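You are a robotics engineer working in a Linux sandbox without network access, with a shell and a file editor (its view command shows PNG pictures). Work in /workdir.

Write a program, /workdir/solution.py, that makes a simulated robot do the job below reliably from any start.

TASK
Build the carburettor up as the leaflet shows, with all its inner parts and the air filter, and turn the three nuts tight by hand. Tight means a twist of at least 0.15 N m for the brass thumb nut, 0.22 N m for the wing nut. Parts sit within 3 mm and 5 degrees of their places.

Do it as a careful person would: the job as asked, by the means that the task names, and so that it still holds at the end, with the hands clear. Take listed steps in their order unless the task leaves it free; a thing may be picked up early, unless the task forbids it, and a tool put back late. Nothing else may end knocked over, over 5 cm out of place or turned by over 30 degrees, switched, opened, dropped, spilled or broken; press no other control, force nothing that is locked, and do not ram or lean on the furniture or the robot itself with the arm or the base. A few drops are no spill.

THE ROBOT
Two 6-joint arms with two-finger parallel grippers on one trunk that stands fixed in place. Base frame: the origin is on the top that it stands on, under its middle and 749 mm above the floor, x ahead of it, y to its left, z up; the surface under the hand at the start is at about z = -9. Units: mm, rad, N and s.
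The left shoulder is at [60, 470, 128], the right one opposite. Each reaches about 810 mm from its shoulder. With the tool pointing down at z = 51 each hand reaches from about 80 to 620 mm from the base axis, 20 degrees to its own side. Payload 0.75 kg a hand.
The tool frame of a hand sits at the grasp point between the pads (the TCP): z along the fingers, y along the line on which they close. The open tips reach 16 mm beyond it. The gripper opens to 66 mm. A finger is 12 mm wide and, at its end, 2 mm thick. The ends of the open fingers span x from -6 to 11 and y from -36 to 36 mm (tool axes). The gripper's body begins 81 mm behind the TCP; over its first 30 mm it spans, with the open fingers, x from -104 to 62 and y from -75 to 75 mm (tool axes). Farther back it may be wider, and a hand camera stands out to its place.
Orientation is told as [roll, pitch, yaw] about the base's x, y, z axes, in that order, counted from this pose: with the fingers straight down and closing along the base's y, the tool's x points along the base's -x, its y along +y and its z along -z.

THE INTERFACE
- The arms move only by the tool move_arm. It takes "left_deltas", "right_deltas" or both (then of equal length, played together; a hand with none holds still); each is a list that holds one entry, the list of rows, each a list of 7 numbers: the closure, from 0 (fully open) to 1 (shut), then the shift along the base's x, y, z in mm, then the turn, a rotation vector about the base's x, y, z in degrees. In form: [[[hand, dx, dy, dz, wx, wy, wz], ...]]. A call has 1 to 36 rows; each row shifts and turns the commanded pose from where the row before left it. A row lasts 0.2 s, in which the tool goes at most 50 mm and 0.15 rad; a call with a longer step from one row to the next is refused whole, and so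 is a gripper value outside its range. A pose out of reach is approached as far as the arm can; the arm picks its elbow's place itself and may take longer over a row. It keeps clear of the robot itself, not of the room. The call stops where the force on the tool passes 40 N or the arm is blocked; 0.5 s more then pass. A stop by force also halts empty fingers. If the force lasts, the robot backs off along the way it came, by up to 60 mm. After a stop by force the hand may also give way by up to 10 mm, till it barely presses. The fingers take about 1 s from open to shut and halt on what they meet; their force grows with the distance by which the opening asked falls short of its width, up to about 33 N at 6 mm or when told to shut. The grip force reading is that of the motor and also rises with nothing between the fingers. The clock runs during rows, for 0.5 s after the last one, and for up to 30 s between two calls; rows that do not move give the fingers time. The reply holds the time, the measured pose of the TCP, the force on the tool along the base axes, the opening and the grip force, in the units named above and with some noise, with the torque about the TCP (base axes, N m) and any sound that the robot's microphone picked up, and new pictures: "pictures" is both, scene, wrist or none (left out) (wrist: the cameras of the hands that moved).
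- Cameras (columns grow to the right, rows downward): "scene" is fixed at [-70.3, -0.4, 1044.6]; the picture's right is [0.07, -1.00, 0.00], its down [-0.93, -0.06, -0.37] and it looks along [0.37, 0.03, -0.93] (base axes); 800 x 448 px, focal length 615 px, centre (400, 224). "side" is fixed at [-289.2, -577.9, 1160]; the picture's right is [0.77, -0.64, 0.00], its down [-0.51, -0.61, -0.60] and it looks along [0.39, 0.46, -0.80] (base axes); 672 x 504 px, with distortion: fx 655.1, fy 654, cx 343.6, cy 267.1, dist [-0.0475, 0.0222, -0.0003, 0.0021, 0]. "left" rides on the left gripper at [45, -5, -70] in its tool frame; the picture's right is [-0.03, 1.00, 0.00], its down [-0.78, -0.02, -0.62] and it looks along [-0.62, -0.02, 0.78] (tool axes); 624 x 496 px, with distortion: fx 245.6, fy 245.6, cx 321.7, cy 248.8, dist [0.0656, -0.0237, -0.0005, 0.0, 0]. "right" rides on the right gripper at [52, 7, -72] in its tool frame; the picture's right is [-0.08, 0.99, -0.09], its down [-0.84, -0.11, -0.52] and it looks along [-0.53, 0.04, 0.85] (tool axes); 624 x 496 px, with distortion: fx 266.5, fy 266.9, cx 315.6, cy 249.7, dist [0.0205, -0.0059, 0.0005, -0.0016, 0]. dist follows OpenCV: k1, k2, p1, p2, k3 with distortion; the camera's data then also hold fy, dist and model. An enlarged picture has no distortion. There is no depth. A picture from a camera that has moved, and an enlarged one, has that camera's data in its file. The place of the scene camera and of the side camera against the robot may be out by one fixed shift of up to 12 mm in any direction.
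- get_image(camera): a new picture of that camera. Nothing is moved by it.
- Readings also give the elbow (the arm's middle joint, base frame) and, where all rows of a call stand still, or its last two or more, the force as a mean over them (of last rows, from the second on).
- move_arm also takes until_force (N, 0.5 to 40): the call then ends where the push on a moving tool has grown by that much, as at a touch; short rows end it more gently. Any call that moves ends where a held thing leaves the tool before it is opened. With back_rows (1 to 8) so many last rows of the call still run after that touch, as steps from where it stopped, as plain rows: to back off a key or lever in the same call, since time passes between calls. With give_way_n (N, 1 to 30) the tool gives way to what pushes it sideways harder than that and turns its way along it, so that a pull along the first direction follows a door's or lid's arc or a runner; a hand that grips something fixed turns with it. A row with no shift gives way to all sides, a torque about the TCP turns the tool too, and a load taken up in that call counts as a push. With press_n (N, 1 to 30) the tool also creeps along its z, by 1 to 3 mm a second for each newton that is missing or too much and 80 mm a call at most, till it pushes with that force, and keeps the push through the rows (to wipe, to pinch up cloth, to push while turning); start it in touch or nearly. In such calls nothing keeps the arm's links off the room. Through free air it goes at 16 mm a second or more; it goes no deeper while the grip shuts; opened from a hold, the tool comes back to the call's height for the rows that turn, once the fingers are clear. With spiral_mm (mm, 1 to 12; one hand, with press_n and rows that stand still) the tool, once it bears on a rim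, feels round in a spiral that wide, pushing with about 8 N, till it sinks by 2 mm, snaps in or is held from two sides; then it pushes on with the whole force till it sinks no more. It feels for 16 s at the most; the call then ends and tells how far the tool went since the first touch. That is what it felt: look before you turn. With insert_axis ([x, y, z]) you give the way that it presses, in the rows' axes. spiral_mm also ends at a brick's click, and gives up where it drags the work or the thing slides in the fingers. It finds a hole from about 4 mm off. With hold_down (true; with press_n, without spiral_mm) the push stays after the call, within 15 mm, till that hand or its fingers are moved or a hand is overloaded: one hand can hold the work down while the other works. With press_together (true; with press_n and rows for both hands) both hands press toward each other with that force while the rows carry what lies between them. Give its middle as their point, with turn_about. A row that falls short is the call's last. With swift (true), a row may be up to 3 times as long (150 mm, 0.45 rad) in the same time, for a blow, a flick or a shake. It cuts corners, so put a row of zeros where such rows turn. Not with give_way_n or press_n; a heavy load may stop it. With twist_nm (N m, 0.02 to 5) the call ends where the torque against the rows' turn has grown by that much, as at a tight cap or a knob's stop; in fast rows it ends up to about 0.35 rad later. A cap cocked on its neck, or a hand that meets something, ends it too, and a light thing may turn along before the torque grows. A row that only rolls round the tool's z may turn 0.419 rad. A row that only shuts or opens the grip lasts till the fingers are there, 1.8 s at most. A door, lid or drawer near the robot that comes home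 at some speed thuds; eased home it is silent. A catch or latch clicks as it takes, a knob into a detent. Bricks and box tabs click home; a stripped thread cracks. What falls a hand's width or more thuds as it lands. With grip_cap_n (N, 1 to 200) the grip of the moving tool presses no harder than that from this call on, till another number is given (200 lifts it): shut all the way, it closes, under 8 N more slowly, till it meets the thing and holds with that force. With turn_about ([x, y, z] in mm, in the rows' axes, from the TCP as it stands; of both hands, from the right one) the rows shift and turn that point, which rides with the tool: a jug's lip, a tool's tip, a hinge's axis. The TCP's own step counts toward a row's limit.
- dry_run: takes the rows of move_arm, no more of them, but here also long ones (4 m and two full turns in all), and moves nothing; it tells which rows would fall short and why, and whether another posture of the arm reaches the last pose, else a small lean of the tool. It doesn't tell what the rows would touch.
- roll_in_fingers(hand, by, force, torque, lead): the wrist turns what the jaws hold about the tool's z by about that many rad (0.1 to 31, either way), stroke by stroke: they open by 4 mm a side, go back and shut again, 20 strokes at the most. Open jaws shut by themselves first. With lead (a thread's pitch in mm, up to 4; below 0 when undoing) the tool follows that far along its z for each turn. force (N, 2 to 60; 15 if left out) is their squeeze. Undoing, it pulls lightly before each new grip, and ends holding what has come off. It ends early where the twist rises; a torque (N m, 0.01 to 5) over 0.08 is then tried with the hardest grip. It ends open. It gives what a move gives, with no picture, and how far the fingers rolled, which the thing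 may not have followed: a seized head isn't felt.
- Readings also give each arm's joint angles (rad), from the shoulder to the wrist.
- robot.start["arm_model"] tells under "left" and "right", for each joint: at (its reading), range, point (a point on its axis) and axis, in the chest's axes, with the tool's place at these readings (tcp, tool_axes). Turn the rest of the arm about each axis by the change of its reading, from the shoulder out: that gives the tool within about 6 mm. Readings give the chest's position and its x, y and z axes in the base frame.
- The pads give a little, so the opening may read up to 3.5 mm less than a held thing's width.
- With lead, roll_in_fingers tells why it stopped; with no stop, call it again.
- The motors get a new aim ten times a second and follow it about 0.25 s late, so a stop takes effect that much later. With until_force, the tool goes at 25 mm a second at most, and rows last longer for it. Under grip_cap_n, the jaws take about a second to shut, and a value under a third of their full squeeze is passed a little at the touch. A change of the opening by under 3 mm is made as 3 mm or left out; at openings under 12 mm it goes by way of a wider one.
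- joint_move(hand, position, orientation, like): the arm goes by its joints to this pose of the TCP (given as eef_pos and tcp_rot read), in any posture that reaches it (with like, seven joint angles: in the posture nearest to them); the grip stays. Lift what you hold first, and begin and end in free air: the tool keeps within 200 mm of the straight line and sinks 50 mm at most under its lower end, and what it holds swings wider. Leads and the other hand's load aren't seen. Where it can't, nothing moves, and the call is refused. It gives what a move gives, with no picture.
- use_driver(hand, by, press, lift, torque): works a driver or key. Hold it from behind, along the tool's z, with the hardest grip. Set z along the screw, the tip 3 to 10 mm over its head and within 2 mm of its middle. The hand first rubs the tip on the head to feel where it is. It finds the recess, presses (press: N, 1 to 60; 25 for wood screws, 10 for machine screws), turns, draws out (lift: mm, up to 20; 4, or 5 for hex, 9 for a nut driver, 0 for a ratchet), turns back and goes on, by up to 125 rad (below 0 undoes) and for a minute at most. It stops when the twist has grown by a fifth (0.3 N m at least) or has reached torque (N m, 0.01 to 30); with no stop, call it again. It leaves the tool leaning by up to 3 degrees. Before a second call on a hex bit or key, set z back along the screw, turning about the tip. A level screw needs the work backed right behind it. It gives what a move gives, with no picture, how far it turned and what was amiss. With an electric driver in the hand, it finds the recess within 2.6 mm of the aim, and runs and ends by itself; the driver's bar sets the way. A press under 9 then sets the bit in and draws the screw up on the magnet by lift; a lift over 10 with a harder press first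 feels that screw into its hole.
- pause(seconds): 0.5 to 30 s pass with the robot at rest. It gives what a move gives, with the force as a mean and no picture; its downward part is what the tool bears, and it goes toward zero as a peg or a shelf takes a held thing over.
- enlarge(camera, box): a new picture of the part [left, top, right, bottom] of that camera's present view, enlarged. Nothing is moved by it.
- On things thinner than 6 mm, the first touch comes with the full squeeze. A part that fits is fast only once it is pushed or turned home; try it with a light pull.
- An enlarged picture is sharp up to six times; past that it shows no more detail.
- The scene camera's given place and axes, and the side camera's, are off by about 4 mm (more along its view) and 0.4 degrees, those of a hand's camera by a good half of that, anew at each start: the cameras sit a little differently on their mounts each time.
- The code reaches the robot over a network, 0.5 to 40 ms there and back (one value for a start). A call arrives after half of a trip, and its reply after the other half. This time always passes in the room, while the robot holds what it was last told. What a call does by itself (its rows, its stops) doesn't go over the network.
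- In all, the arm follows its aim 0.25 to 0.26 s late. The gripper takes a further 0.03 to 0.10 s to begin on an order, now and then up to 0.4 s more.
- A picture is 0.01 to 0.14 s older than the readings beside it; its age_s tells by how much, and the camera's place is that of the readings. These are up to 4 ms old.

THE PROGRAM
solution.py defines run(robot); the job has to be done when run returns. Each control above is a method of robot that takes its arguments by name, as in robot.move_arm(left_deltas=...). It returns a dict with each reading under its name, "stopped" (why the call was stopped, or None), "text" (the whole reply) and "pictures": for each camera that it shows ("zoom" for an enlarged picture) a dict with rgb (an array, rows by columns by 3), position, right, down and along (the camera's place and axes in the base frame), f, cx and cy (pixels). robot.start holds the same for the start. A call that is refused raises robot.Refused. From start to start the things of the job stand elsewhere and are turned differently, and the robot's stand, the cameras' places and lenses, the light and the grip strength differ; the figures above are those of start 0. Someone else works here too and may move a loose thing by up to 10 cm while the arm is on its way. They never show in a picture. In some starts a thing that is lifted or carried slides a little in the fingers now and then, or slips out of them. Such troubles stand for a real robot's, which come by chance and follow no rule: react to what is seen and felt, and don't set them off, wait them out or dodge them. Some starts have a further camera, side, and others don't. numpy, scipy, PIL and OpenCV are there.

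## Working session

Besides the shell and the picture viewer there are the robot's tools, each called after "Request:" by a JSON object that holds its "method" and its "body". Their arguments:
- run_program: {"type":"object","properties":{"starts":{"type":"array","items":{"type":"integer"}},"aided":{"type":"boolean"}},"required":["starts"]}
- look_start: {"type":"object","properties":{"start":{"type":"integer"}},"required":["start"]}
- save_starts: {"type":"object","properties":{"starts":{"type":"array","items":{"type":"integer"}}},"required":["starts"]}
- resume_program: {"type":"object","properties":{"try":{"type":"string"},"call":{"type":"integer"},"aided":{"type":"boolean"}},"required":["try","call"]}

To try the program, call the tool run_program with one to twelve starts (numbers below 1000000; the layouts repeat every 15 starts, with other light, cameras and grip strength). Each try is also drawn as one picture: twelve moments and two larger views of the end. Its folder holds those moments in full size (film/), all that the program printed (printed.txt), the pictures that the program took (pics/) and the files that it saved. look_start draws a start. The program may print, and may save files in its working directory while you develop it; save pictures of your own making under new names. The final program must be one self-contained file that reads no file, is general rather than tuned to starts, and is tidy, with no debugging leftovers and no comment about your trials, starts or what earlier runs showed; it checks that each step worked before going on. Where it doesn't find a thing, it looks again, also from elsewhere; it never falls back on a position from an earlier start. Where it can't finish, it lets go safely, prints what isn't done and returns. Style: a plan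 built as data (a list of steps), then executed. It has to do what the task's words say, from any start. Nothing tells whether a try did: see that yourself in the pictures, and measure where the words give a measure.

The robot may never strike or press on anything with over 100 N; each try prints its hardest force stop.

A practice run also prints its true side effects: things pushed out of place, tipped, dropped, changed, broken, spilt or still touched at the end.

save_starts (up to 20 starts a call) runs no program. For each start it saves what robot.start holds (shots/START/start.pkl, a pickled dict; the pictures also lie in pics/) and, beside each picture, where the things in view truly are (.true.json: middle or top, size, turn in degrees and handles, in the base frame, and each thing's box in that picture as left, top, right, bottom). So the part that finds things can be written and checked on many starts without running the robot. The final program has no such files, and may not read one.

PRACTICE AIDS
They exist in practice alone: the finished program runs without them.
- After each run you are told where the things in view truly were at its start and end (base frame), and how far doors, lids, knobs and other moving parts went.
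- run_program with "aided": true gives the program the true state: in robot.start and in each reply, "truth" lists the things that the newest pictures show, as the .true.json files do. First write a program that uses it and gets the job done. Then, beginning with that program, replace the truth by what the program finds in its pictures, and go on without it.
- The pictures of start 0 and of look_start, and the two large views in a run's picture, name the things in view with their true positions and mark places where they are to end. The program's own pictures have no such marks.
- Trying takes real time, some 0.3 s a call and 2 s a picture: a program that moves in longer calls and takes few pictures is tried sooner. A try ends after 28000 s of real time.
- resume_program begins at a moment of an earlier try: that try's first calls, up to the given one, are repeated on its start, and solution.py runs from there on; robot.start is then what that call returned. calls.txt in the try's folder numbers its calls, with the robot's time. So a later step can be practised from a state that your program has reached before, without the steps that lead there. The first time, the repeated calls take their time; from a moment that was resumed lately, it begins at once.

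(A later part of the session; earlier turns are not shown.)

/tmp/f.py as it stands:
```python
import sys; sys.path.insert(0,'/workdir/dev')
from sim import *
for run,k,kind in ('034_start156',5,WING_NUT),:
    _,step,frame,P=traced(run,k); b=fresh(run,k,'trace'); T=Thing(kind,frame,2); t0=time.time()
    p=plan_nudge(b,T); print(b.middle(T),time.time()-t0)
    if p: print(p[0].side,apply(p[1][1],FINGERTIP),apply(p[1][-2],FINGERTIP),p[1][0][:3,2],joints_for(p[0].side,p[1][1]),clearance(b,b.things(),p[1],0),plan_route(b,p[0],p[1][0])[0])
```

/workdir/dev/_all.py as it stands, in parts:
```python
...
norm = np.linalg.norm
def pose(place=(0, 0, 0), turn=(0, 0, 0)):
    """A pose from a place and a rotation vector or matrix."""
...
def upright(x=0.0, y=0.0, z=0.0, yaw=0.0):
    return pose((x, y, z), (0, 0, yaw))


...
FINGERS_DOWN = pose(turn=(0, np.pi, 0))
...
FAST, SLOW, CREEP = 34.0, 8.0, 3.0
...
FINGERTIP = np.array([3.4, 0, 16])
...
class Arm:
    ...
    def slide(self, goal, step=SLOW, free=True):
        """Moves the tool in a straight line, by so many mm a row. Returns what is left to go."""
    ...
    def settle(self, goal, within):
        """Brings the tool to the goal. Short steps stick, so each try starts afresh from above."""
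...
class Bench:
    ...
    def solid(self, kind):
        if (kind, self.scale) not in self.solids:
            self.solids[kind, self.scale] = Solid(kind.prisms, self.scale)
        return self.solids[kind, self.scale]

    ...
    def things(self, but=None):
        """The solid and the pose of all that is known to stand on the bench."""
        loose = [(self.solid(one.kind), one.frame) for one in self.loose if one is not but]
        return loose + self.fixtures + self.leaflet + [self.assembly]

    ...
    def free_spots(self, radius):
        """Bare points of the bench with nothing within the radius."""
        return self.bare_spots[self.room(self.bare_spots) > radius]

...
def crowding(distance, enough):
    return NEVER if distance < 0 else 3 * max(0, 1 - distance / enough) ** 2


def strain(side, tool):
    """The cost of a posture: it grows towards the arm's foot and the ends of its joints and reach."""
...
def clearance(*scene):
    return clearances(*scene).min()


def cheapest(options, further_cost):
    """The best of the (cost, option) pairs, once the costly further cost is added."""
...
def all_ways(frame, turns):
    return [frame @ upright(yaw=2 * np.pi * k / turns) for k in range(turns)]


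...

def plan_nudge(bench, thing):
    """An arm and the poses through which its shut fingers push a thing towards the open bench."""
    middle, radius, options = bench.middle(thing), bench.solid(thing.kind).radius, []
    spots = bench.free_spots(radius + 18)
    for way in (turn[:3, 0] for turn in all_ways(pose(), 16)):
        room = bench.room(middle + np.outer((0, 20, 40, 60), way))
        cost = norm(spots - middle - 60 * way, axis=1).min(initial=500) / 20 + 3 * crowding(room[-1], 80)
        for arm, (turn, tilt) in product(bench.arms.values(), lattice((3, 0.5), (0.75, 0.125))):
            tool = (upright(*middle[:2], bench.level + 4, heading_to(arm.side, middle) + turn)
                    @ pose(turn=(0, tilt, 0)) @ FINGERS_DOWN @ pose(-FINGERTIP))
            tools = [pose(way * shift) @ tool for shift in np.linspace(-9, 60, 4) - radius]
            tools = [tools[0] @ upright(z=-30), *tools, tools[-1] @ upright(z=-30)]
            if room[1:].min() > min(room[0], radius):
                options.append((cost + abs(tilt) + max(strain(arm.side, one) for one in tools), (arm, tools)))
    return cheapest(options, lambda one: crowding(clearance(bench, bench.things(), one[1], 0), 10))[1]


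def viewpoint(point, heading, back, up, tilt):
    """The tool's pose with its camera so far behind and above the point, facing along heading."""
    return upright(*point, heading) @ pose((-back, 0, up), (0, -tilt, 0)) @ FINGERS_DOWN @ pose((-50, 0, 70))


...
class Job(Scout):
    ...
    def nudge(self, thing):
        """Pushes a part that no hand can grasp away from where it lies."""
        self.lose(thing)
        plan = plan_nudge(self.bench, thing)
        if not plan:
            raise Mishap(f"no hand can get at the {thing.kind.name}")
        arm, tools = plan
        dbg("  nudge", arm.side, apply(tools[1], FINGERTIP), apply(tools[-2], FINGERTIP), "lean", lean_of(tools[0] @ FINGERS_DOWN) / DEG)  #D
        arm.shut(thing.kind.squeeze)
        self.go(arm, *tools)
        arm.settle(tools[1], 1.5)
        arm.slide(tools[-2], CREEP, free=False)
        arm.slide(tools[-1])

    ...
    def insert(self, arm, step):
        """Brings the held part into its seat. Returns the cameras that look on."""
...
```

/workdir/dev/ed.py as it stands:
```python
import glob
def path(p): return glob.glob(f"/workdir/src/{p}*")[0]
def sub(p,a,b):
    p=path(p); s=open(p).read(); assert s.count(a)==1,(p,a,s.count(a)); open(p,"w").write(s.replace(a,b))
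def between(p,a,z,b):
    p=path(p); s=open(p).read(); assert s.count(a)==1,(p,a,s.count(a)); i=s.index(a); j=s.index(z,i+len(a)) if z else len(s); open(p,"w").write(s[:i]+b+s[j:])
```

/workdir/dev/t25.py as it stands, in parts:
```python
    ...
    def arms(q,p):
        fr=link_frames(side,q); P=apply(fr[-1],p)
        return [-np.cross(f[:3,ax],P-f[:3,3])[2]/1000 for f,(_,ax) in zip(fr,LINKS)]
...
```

```bash
cd /workdir && cat > /tmp/e.py <<'EOF'
import sys; sys.path.insert(0,'/workdir/dev')
from ed import *
between('70','def plan_nudge(','def viewpoint(','''def plan_nudge(bench, thing):
    """An arm and the poses through which its shut fingers push a thing towards the open bench."""
    middle, radius = bench.middle(thing), bench.solid(thing.kind).radius
    hands = [tool @ FINGERS_DOWN @ pose(-FINGERTIP) for frame in all_ways(upright(*middle[:2], bench.level + 4), 16)
             for tilt in (0.15, 0.45, 0.63) for tool in all_ways(frame @ pose(turn=(0, tilt, 0)), 12)]
    hands = [(arm, tool) for arm, tool in product(bench.arms.values(), hands)
             if strain(arm.side, tool) < 3 and clearance(bench, bench.things(), [tool], 0) > 0]
    spots, options = bench.free_spots(radius + 18), []
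    for way in (turn[:3, 0] for turn in all_ways(pose(), 16)):
        room = bench.room(middle + np.outer((0, 20, 40, 55), way))
        cost = norm(spots - middle - 55 * way, axis=1).min(initial=500) / 20 + 3 * crowding(room[-1], 80)
        for arm, tool in hands if room[1:].min() > min(room[0], radius) else ():
            tools = [pose(way * shift) @ tool for shift in np.linspace(-9, 55, 4) - radius]
            tools = [tools[0] @ upright(z=-30), *tools, tools[-1] @ upright(z=-30)]
            options.append((cost + tool[2, 2] + max(strain(arm.side, one) for one in tools), (arm, tools)))
    return cheapest(options, lambda one: crowding(clearance(bench, bench.things(), one[1], 0), 10))[1]


''')
sub('80','''        arm.settle(tools[1], 1.5)
        arm.slide(tools[-2], CREEP''','''        arm.slide(tools[1])
        arm.slide(tools[-2], CREEP''')
EOF
python /tmp/e.py; python /tmp/f.py; ./build.py 16 16 034_start156 5
```

```text
[228.02 134.39  -2.08] 2.0308046340942383
left [253.25 134.39  -4.29] [189.25 134.39  -4.29] [-0.23 -0.54 -0.81] [-0.73  0.27  0.61 -0.99  0.73 -0.08] 0.7411103866801209 0.37619820548225147
resume at call 1170
2549 lines
```

Request:
{"method": "resume_program", "body": {"try": "034_start156", "call": 1170, "aided": true}}

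```text
start 156: the program ran to its end; ended at 2494 s after 237 calls; force stops 0; side effects: none; picture: runs/035_start156/film.png
truly, at the start (base frame, mm): brass emulsion tube middle [246.0, 312.0, 13.0], turned -94.0 degrees; brass emulsion tube middle [244.0, 279.0, 13.0], turned -94.0 degrees; pump spring middle [242.0, 243.0, 4.0], turned -94.0 degrees; pump plunger middle [240.0, 208.0, 6.0], turned -94.0 degrees; fuel strainer middle [203.0, 340.0, 9.0], turned -106.0 degrees; grey choke tube middle [297.0, 194.0, 6.0], turned -110.0 degrees; grey choke tube middle [424.0, 127.0, 6.0], turned -106.0 degrees; booster venturi middle [308.0, 328.0, -1.0], turned -69.0 degrees; booster venturi middle [341.0, 393.0, -1.0], turned -84.0 degrees; brass float middle [367.0, 202.0, 7.0], turned -102.0 degrees; green gasket middle [241.0, -126.0, 4.0], turned -94.0 degrees; top cover middle [182.0, -286.0, 28.0], turned -86.0 degrees; filter element middle [449.0, 338.0, 10.0], turned -123.0 degrees; filter lid middle [388.0, -100.0, 0.0], turned -90.0 degrees; brass thumb nut middle [296.0, -262.0, 1.0], turned -86.0 degrees; brass thumb nut middle [328.0, -331.0, 1.0], turned -110.0 degrees
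truly, at the end (base frame, mm): fuel strainer middle [278.0, 108.0, 52.0], turned -124.0 degrees; green gasket middle [282.0, 57.0, 60.0], turned -94.0 degrees; top cover middle [265.0, 58.0, 97.0], turned -94.0 degrees; filter element middle [259.0, 58.0, 95.0], turned -128.0 degrees; filter lid middle [260.0, 58.0, 117.0], turned -86.0 degrees; brass thumb nut middle [311.0, 2.0, 81.0], turned -23.0 degrees; brass thumb nut middle [318.0, 108.0, 81.0], turned 6.0 degrees; wing nut middle [185.0, 66.0, -1.0], turned -169.0 degrees
Trouble: no hand can get at the wing nut.
Trouble: no hand can get at the wing nut.
Trouble: no hand can get at the wing nut.
Trouble: no hand can get at the wing nut.
Trouble: no hand can get at the wing nut.
Trouble: no hand can get at the wing nut.
Not done: wing nut.
```

```bash
cd /workdir && W=140 ./lg 035_start156 1 | grep -v "fallen\|line up" | head -70
```

```text
5|STEP 16 wing nut t=0 cpu=1
23|  TRACE 1 cpu=2
23|  pic 3 trace 0.63 [228.01 134.28 -3.02] lean 130
23|  plan wing nut inf
23|  plan wing nut inf
23|  nudge left [253.24 134.28 -4.29] [189.24 134.28 -4.29] lean 36.10
46|  TRACE 2 cpu=96
46|  pic 6 trace 0.32 [258.79 113.82 5.73] lean 63
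48|  pic 7 search [(0.31), (0.26), (0.25)] [[185. 125. -8.] [128. 92. -8.] [192. 60. -8.]]
50|  pic 8 confirm wing nut 0.28 [237.81 126.99 -8.54]
52|  pic 9 confirm wing nut 0.26 [238.42 125.53 -9.66]
54|  pic 10 confirm wing nut 0.24 [337.08 119.79 -8.61]
72|  TRACE 3 cpu=154
72|  pic 13 trace 0.38 [244.8 99.69 19.11] lean 73
90|  TRACE 4 cpu=213
90|  pic 16 trace 0.60 [184.98 133.73 -1.25] lean 94
90|  plan wing nut inf
90|  plan wing nut inf
90|  nudge left [202.82 151.57 -4.29] [157.57 106.31 -4.29] lean 36.10
113|  TRACE 5 cpu=276
113|  pic 19 trace 0.55 [179.92 104.82 -2.15] lean 93
113|  plan wing nut inf
113|  plan wing nut inf
113|  nudge left [189.58 128.13 -4.29] [165.09 69. -4.29] lean 36.10
136|  TRACE 6 cpu=360
136|  pic 22 trace 0.63 [186.26 62.63 -1.82] lean 91
136|  plan wing nut inf
136|  plan wing nut inf
136|MISHAP no hand can get at the wing nut
156|  TRACE 7 cpu=441
156|  pic 25 trace 0.62 [185.63 63.5 -0.8 ] lean 90
156|  plan wing nut inf
156|  plan wing nut inf
156|MISHAP no hand can get at the wing nut
176|  TRACE 8 cpu=518
176|  pic 28 trace 0.63 [186.18 63.49 -0.93] lean 90
176|  plan wing nut inf
176|  plan wing nut inf
176|MISHAP no hand can get at the wing nut
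196|  TRACE 9 cpu=608
196|  pic 31 trace 0.60 [186.07 63.27 -0.95] lean 91
196|  plan wing nut inf
196|  plan wing nut inf
196|MISHAP no hand can get at the wing nut
216|  TRACE 10 cpu=696
216|  pic 34 trace 0.61 [185.67 63.31 -1.27] lean 92
216|  plan wing nut inf
216|  plan wing nut inf
216|MISHAP no hand can get at the wing nut
236|  TRACE 11 cpu=785
236|  pic 37 trace 0.63 [185.87 63.31 -1.22] lean 91
236|  plan wing nut inf
236|  plan wing nut inf
236|MISHAP no hand can get at the wing nut
237|RESULT 1 left
237|END t=2494 cpu=861
```

```bash
cd /workdir && ls && wc -l src/* && cat build.py && ls runs 2>/dev/null | tail -12
```

```text
build.py
dev
ev
exp.py
lg
m.py
pics
runs
sh.py
shots
solution.py
src
src_bak1
src_bak2
src_bak3
src_bak4
src_bak5
start0
tm.py
v
   104 src/10_geometry.py
    50 src/15_kinematics.py
   231 src/20_shapes.py
   114 src/25_parts.py
   229 src/30_vision.py
   105 src/35_search.py
   116 src/40_calibration.py
   245 src/50_arm.py
   281 src/60_bench.py
   297 src/70_planning.py
   160 src/75_scout.py
   463 src/80_job.py
    38 src/90_plan.py
  2433 total
#!/usr/bin/env python
"""build.py [first last [run-to-resume]] | final"""
import glob,sys,re
src=''.join(open(f).read() for f in sorted(glob.glob('/workdir/src/[1-9]*.py')))
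a=sys.argv[1:]
if a[:1]==['final']:
    src=''.join(l for l in src.splitlines(True) if not l.rstrip().endswith('#D'))
else:
    first,last=(int(a[0]),int(a[1])) if a else (0,16); aims='None'
    if len(a)>2:
        L=open(f'/workdir/runs/{a[2]}/log.txt').read().splitlines()
        k=[i for i,l in enumerate(L) if f'|STEP {first} ' in l][0]
        import os,base64,zlib
        f=f'/workdir/runs/{a[2]}/state{first}.pkl'
        if len(a)>3:
            import pickle; f=f'/workdir/runs/{a[2]}/trace{a[3]}.pkl'; k=[i for i,l in enumerate(L) if f'TRACE {a[3]} ' in l][0]
            seen=pickle.load(open(f'/workdir/runs/{a[2]}/tracepics{a[3]}.pkl','rb'))[1].tolist()
            src=src.replace("    steps = steps[FIRST:]  #D",f"    steps = steps[FIRST:]; job.last_seen, job.has_fallen = np.array({seen}), True  #D")
        if os.path.exists(f): aims=repr(base64.b64encode(zlib.compress(open(f,'rb').read())).decode())
        n=len(open(f'/workdir/runs/{a[2]}/calls.txt').read().splitlines()); total=int(L[-1].split('|')[1])
        print('resume at call',int(L[k].split('|')[1])+n-total)
    import os; src+=f'\nFIRST, LAST, STATE, DROPS = {first}, {last}, {aims}, {os.environ.get("DROPS",0)}\n'+open('/workdir/dev/debug.py').read()
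compile(src,'solution.py','exec'); open('/workdir/solution.py','w').write(src); print(len(src.splitlines()),'lines')
029_start146
029_start147
029_start148
030_start148
031_start148
032_start148
033_start148
034_start156
034_start158
034_start160
034_start162
035_start156
```

```bash
cd /workdir && cat src/70_planning.py
```

```text
# ---------------------------------------------------------------------------------------------
# Planning: how to hold a part, where to look from and which way to go
# ---------------------------------------------------------------------------------------------

NEVER = np.inf
RELEASE = 8.0
TILTS = np.r_[0, np.outer([10, *range(20, 181, 8)], (-1, 1)).ravel()] * DEG


def crowding(distance, enough):
    return NEVER if distance < 0 else 3 * max(0, 1 - distance / enough) ** 2


def strain(side, tool):
    """The cost of a posture: it grows towards the arm's foot and the ends of its joints and reach."""
    joints = joints_for(side, tool)
    margin = np.minimum(joints - JOINT_RANGE[0], JOINT_RANGE[1] - joints).min()
    wrist, *knuckles = apply(tool, [(0, 0, -199.8), (0, 34, -46), (0, -34, -46)]) - SHOULDERS[side]
    if margin < 0.06 or norm(wrist) > 596:
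        return NEVER
    return (crowding(norm(np.add(knuckles, (0, 0, 88)), axis=1).min() - 150, 30) + max(0, 0.25 - margin) * 12
            + max(0, norm(wrist) - 555) / 15 + 0.05 * joints[5] ** 2 + 0.3 * joints[3] ** 2)


def clearances(bench, obstacles, tools, gap, load=None):
    """For each of these poses, the distance of the hand and its load from obstacles and bench."""
    points = Hand(gap).skin
    margins = np.clip(-0.12 * points[:, 2], 0, 8)
    if load:
        skin = apply(load.frame, bench.solid(load.kind).skin)
        points, margins = np.r_[points, skin], np.r_[margins, np.zeros(len(skin))]
    points, margins = np.concatenate([apply(tool, points) for tool in tools]), np.tile(margins, len(tools))
    least = 3 * (points[:, 2] - margins - bench.level + 3)
    apart = cdist([apply(frame, solid.middle) for solid, frame in obstacles], points)
    for (solid, frame), distances in zip(obstacles, apart) if least.min() > -20 else ():
        distances -= solid.radius
        near = distances < NEAR
        if near.any():
            distances[near] = solid.distance(frame, points[near])
        least = np.minimum(least, distances - margins)
    return least.reshape(len(tools), -1).min(1)


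def clearance(*scene):
    return clearances(*scene).min()


def cheapest(options, further_cost):
    """The best of the (cost, option) pairs, once the costly further cost is added."""
    best = (NEVER, None)
    for cost, option in sorted(options, key=itemgetter(0)):
        if cost >= best[0]:
            break
        best = min(best, (cost + further_cost(option), option), key=itemgetter(0))
    return best


def holds(kind, scale):
    """The ways to hold a part: cost, grip and the tool's pose in the part's frame."""
    for grip in kind.grips:
        centred = grip.x == grip.y == 0 and kind.turns % 2 == 0
        pinch = scaled(upright(grip.x, grip.y, grip.z, grip.yaw), scale) @ pose(turn=(grip.roll, grip.pitch, 0))
        for way in all_ways(pinch, 1 if centred else 2):
            for tilt in TILTS[np.abs(TILTS) < (0.1 if grip.pitch else 0.4 if grip.roll else kind.sway + 0.3)]:
                slant = abs(np.sin(tilt))
                past = pose((-0.22 * grip.width * slant ** 2 * np.sin(tilt), 0, 5 * slant), (0, tilt, 0))
                tip = pose((-3.4 * (slant if kind.twist else 1), 0, -16))
                yield grip.cost + 2 * abs(tilt), grip, way @ past @ FINGERS_DOWN @ tip


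def all_ways(frame, turns):
    return [frame @ upright(yaw=2 * np.pi * k / turns) for k in range(turns)]


def hover_height(bench, thing, tool):
    """How far above this pose the open hand is clear of the thing."""
    return apply(thing.frame, bench.solid(thing.kind).skin)[:, 2].max() - apply(tool, FINGERTIP)[2] + 22


def above(arm, tool, height):
    """The pose so far above this one; close to the arm's foot it lies a little farther out."""
    outward = (apply(tool, FINGERTIP) - SHOULDERS[arm.side]) * (1, 1, 0)
    return pose(unit(outward) * np.clip(140 - norm(outward), 0, height / 2)) @ raised(tool, height)


def opening(bench, thing, grip, tools):
    """The clearance and the gap with which the fingers get past the things around this one."""
    gaps = grip.width * bench.scale + np.array([2 * grip.room, 7, 4])
    for gap in gaps:
        distance = clearance(bench, bench.things(but=thing), [raised(tool, 2) for tool in tools], gap)
        if not -8 < distance < 1:
            break
    return distance if gap == gaps[0] else min(distance, 1), gap


def plan_pick(bench, thing, arm, grip, hold):
    """Cost and pose of the tool for taking the thing with this hold, from above and with level jaws."""
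    tools = [frame @ hold for frame in all_ways(thing.frame, thing.kind.turns)]
    ways = [[above(arm, tool, share * hover_height(bench, thing, tool)) for share in (0, 0.4, 1)]
            for tool in tools if tool[2, 2] < -0.55 and abs(tool[2, 1]) < 0.5]
    close_to_robot = norm((thing.frame[:3, 3] - SHOULDERS[arm.side])[:2]) < 200 or norm(thing.frame[:2, 3]) < 140

    def further_cost(way):
        unlike = [norm(difference(way[0], tool) / (30, 30, 30, 0.3, 0.3, 0.6)) for tool in bench.failed_grasps]
        cost = crowding(opening(bench, thing, grip, way)[0], 14) + 8 * abs(way[0][2, 1])
        if cost < NEVER and thing in bench.loose and close_to_robot:
            cost += 2 * crowding(arm.leeway(way[::-1]), 14)
        return cost + 7 * np.exp(-np.square(unlike)).sum()

    cost, way = cheapest([(max(strain(arm.side, way[0]), strain(arm.side, raised(way[-1], 30))), way)
                          for way in ways], further_cost)
    return cost, way and way[0]


def release_height(bench, obstacles, tool, gap):
    """How far above this pose the fingers have to let go, and their clearance there."""
    for heights in np.split(np.arange(0, 23, 1.5), [1, 6]):
        distances = clearances(bench, obstacles, [raised(tool, height) for height in heights], gap)
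        for height, distance in zip(heights, distances):
            if distance > 0.8:
                return height, distance
    return height, distance


def plan_place(bench, step, arm, grip, hold):
    """Cost and pose of the part, among those that look the same, for seating it with this hold."""
    gap, hover = grip.width * bench.scale + RELEASE, step.depth * bench.scale + 30
    kind, obstacles = step.kind, bench.things()
    steepest = (8 if kind.twist else 40 if kind.push else 64) * DEG
    if lean_of(hold @ FINGERS_DOWN) > steepest or kind.twist and grip != kind.grips[0]:
        return NEVER, None

    def further_cost(frame):
        height, distance = release_height(bench, obstacles, frame @ hold, gap)
        return height / 2 + crowding(distance, 6) if height < step.depth - 2.5 else NEVER

    return cheapest([(max(strain(arm.side, frame @ hold), strain(arm.side, raised(frame @ hold, hover))), frame)
                     for frame in all_ways(bench.seat(step), kind.turns)], further_cost)


def plan_grasp(bench, thing, onward):
    """Cost and the best arm, grip and pose of the tool; onward(arm, grip, hold) plans what follows."""
    best = (NEVER, None)
    for cost, grip, hold in sorted(holds(thing.kind, bench.scale), key=itemgetter(0)):
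        for arm in bench.arms.values():
            picking, tool = plan_pick(bench, thing, arm, grip, hold) if cost < best[0] else (NEVER, None)
            if cost + picking < best[0]:
                best = min(best, (cost + picking + onward(arm, grip, hold)[0], (arm, grip, tool)), key=itemgetter(0))
    if thing in bench.loose: dbg("  plan", thing.kind.name, best[0], *((best[1][0].side, joints_for(best[1][0].side, best[1][2]), "tilt", lean_of(best[1][2] @ FINGERS_DOWN) / DEG) if best[1] else ()))  #D
    return best


def resting(solid, frames, attitudes):
    """Poses in which the solid is set down at the frames in these attitudes, facing one way or another."""
    return [raised(frame @ way @ attitude, -apply(attitude, solid.skin)[:, 2].min())
            for frame in frames for way in all_ways(pose(), 8) for attitude in attitudes]


def stopovers(bench, step, now):
    """Where and how to set a part down for a better grip, each with the cost of going on from there.

    Let go with a small lean, a part falls upright. A toppled one that can't be turned that far in
    one go is laid in the open, on its side or as it lies now, to be taken at a slant from its top.
    """
    kind, solid = step.kind, bench.solid(step.kind)

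    def feasible(frames, onward, most):
        places = ((plan_grasp(bench, Thing(kind, frame), onward)[0], frame) for frame in frames)
        return list(islice((place for place in places if place[0] < NEVER), most))

    def leaning(angle):
        return [pose(turn=(side * angle, 0, 0)) for side in (1, -1)[:1 + (kind.turns == 1)]]

    def at_a_slant(cost, lean):
        return lambda arm, grip, hold: (cost if lean_of(hold @ FINGERS_DOWN) < lean - 0.58 else NEVER, None)

    spots = bench.free_spots(solid.radius + 18)
    nearness = 1 / np.max([norm(spots - place, axis=1) for place in SHOULDERS.values()], axis=0)
    frames = [pose(spots[k], bench.body[:3, :3]) for k in peaks(nearness, spots, 40, 45)]
    places = feasible((frame @ way for frame in frames for way in ways_round(kind, np.pi / 2)),
                      partial(plan_place, bench, step), 10)
    if lean_of(now) > 0.3 and kind.sway > 1.5:
        foot = solid.skin[solid.skin[:, 2] < solid.skin[:, 2].min() + 0.2, 1].max()
        safe = min(0.65 * np.arctan2(foot, solid.middle[2]), 0.35)
        places += [(cost + 8 * share, way) for cost, frame in places[::2] for share in (0.5, 1)
                   for way in resting(solid, [frame], leaning(share * safe))]
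        places += feasible(resting(solid, frames[:5], leaning(1.68)), at_a_slant(20, 1.68), 16)
        places += feasible(resting(solid, frames[:5], [pose(turn=now[:3, :3])]), at_a_slant(40, lean_of(now)), 12)
    return [(cost, Thing(kind, frame)) for cost, frame in places]


def plan_stopover(bench, places, arm, grip, hold):
    """Cost and pose of the tool for setting a part down at the best of these places."""
    cost, thing = cheapest(places, lambda one: plan_pick(bench, one, arm, grip, hold)[0])
    return cost, thing and plan_pick(bench, thing, arm, grip, hold)[1]


def plan_nudge(bench, thing):
    """An arm and the poses through which its shut fingers push a thing towards the open bench."""
    middle, radius = bench.middle(thing), bench.solid(thing.kind).radius
    hands = [tool @ FINGERS_DOWN @ pose(-FINGERTIP) for frame in all_ways(upright(*middle[:2], bench.level + 4), 16)
             for tilt in (0.15, 0.45, 0.63) for tool in all_ways(frame @ pose(turn=(0, tilt, 0)), 12)]
    hands = [(arm, tool) for arm, tool in product(bench.arms.values(), hands)
             if strain(arm.side, tool) < 3 and clearance(bench, bench.things(), [tool], 0) > 0]
    spots, options = bench.free_spots(radius + 18), []
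    for way in (turn[:3, 0] for turn in all_ways(pose(), 16)):
        room = bench.room(middle + np.outer((0, 20, 40, 55), way))
        cost = norm(spots - middle - 55 * way, axis=1).min(initial=500) / 20 + 3 * crowding(room[-1], 80)
        for arm, tool in hands if room[1:].min() > min(room[0], radius) else ():
            tools = [pose(way * shift) @ tool for shift in np.linspace(-9, 55, 4) - radius]
            tools = [tools[0] @ upright(z=-30), *tools, tools[-1] @ upright(z=-30)]
            options.append((cost + tool[2, 2] + max(strain(arm.side, one) for one in tools), (arm, tools)))
    return cheapest(options, lambda one: crowding(clearance(bench, bench.things(), one[1], 0), 10))[1]


def viewpoint(point, heading, back, up, tilt):
    """The tool's pose with its camera so far behind and above the point, facing along heading."""
    return upright(*point, heading) @ pose((-back, 0, up), (0, -tilt, 0)) @ FINGERS_DOWN @ pose((-50, 0, 70))


def heading_to(side, point):
    return np.arctan2(*(point - SHOULDERS[side])[1::-1])


def joint_path(side, corners):
    """Rows of joint angles along the straight pieces between these postures."""
    path = []
    for first, last in zip(corners, corners[1:]):
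        tools = [tool_at(side, joints) for joints in np.linspace(first, last, 5)]
        changes = np.array([difference(b, a) for a, b in zip(tools, tools[1:])])
        rows = max(norm(changes[:, :3], axis=1).sum() / FAST, norm(changes[:, 3:], axis=1).sum() / 0.13)
        path += list(np.linspace(first, last, int(rows) + 2)[1:])
    return path


def lifted(side, joints, height, inward):
    """The posture with the tool at least so high and drawn towards the shoulder, or None."""
    tool = tool_at(side, np.clip(joints, JOINT_RANGE[0] + 0.07, JOINT_RANGE[1] - 0.07))
    outward = unit((tool[:3, 3] - SHOULDERS[side]) * (1, 1, 0))
    for shift in np.r_[0, 20, -20, 40, -40, 70, -70, 100, -100] + inward:
        moved_tool = pose(-shift * outward) @ raised(tool, max(0.0, height - tool[2, 3]))
        if strain(side, moved_tool) < NEVER:
            return joints_for(side, moved_tool)
    return None


def arches(bench, side, first, last):
    """The corners of plain ways between two postures: up, across and down."""
    far = norm((tool_at(side, first) - tool_at(side, last))[:2, 3]) > 40
    for inward in 0, 100, 200, -100:
        for height in (0, 100, 130, 160, 200, 250, 300, 360)[int(far):]:
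            up, over = ([lifted(side, one, bench.level + height, shift) for one in (first, last)]
                        for shift in (0, inward))
            if all(one is not None for one in up + over):
                yield np.array([up[0], *over, up[1]] if inward else up)
    yield np.linspace(first, last, 4)[1:3]


def plan_route(bench, arm, goal):
    """A joint path to the goal, and the clearance that it has to spare: a plain way or one bent at random."""
    side, obstacles = arm.side, bench.obstacles(arm)
    first, last = arm.joints + arm.offsets(arm.joints), joints_for(side, goal)
    at_ends = np.minimum(clearances(bench, obstacles, [arm.tool, goal], arm.gap, arm.load), 12) - 3

    def rate(corners):
        path = joint_path(side, [first, *corners, last])
        frames = np.array([link_frames(side, joints) for joints in path])
        tools, places = frames[:, -1], frames[:, :, :3, 3]
        away = norm((places[:, -1:] - np.array([arm.tool, goal])[:, :3, 3]) * (1, 1, 0.15), axis=2)
        needed = np.minimum((at_ends + 0.35 * away).min(1), 22)
        spare = np.min(clearances(bench, obstacles, tools, arm.gap, arm.load) - needed)
        links = np.linspace(places[:, 1:5], places[:, 2:6], 8).reshape(-1, 3)
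        for solid, frame in bench.leaflet:
            spare = min(spare, solid.distance(frame, links).min() - 35)
        return spare, path, corners

    best, chance = (-NEVER, None, None), np.random.default_rng(0)
    for corners in arches(bench, side, first, last):
        best = max(best, rate(corners), key=itemgetter(0))
        if best[0] >= 0:
            break
    for _ in range(300):
        corners = best[2] + chance.normal(0, chance.choice([0.05, 0.15, 0.4]), best[2].shape) * (1, 1, 1, 1, 1, 3)
        if best[0] < 0 and all(strain(side, tool_at(side, joints)) < NEVER for joints in corners):
            best = max(best, rate(np.clip(corners, *JOINT_RANGE)), key=itemgetter(0))
    return best[:2]


def travel(bench, arm, goal, route=None):
    spare, path = route or plan_route(bench, arm, goal)
    dbg("  travel", arm.side, goal[:3, 3], "spare", spare, "rows", len(path or ()), level=2 if spare >= 0 else 1)  #D
    if spare < -14:
        raise Mishap(f"the {arm.side} arm has no free way")
    offsets = np.linspace(arm.offsets(arm.joints), path[-1] - arm.joints_at(goal), len(path))
    arm.follow(path - offsets, careful=False)
```

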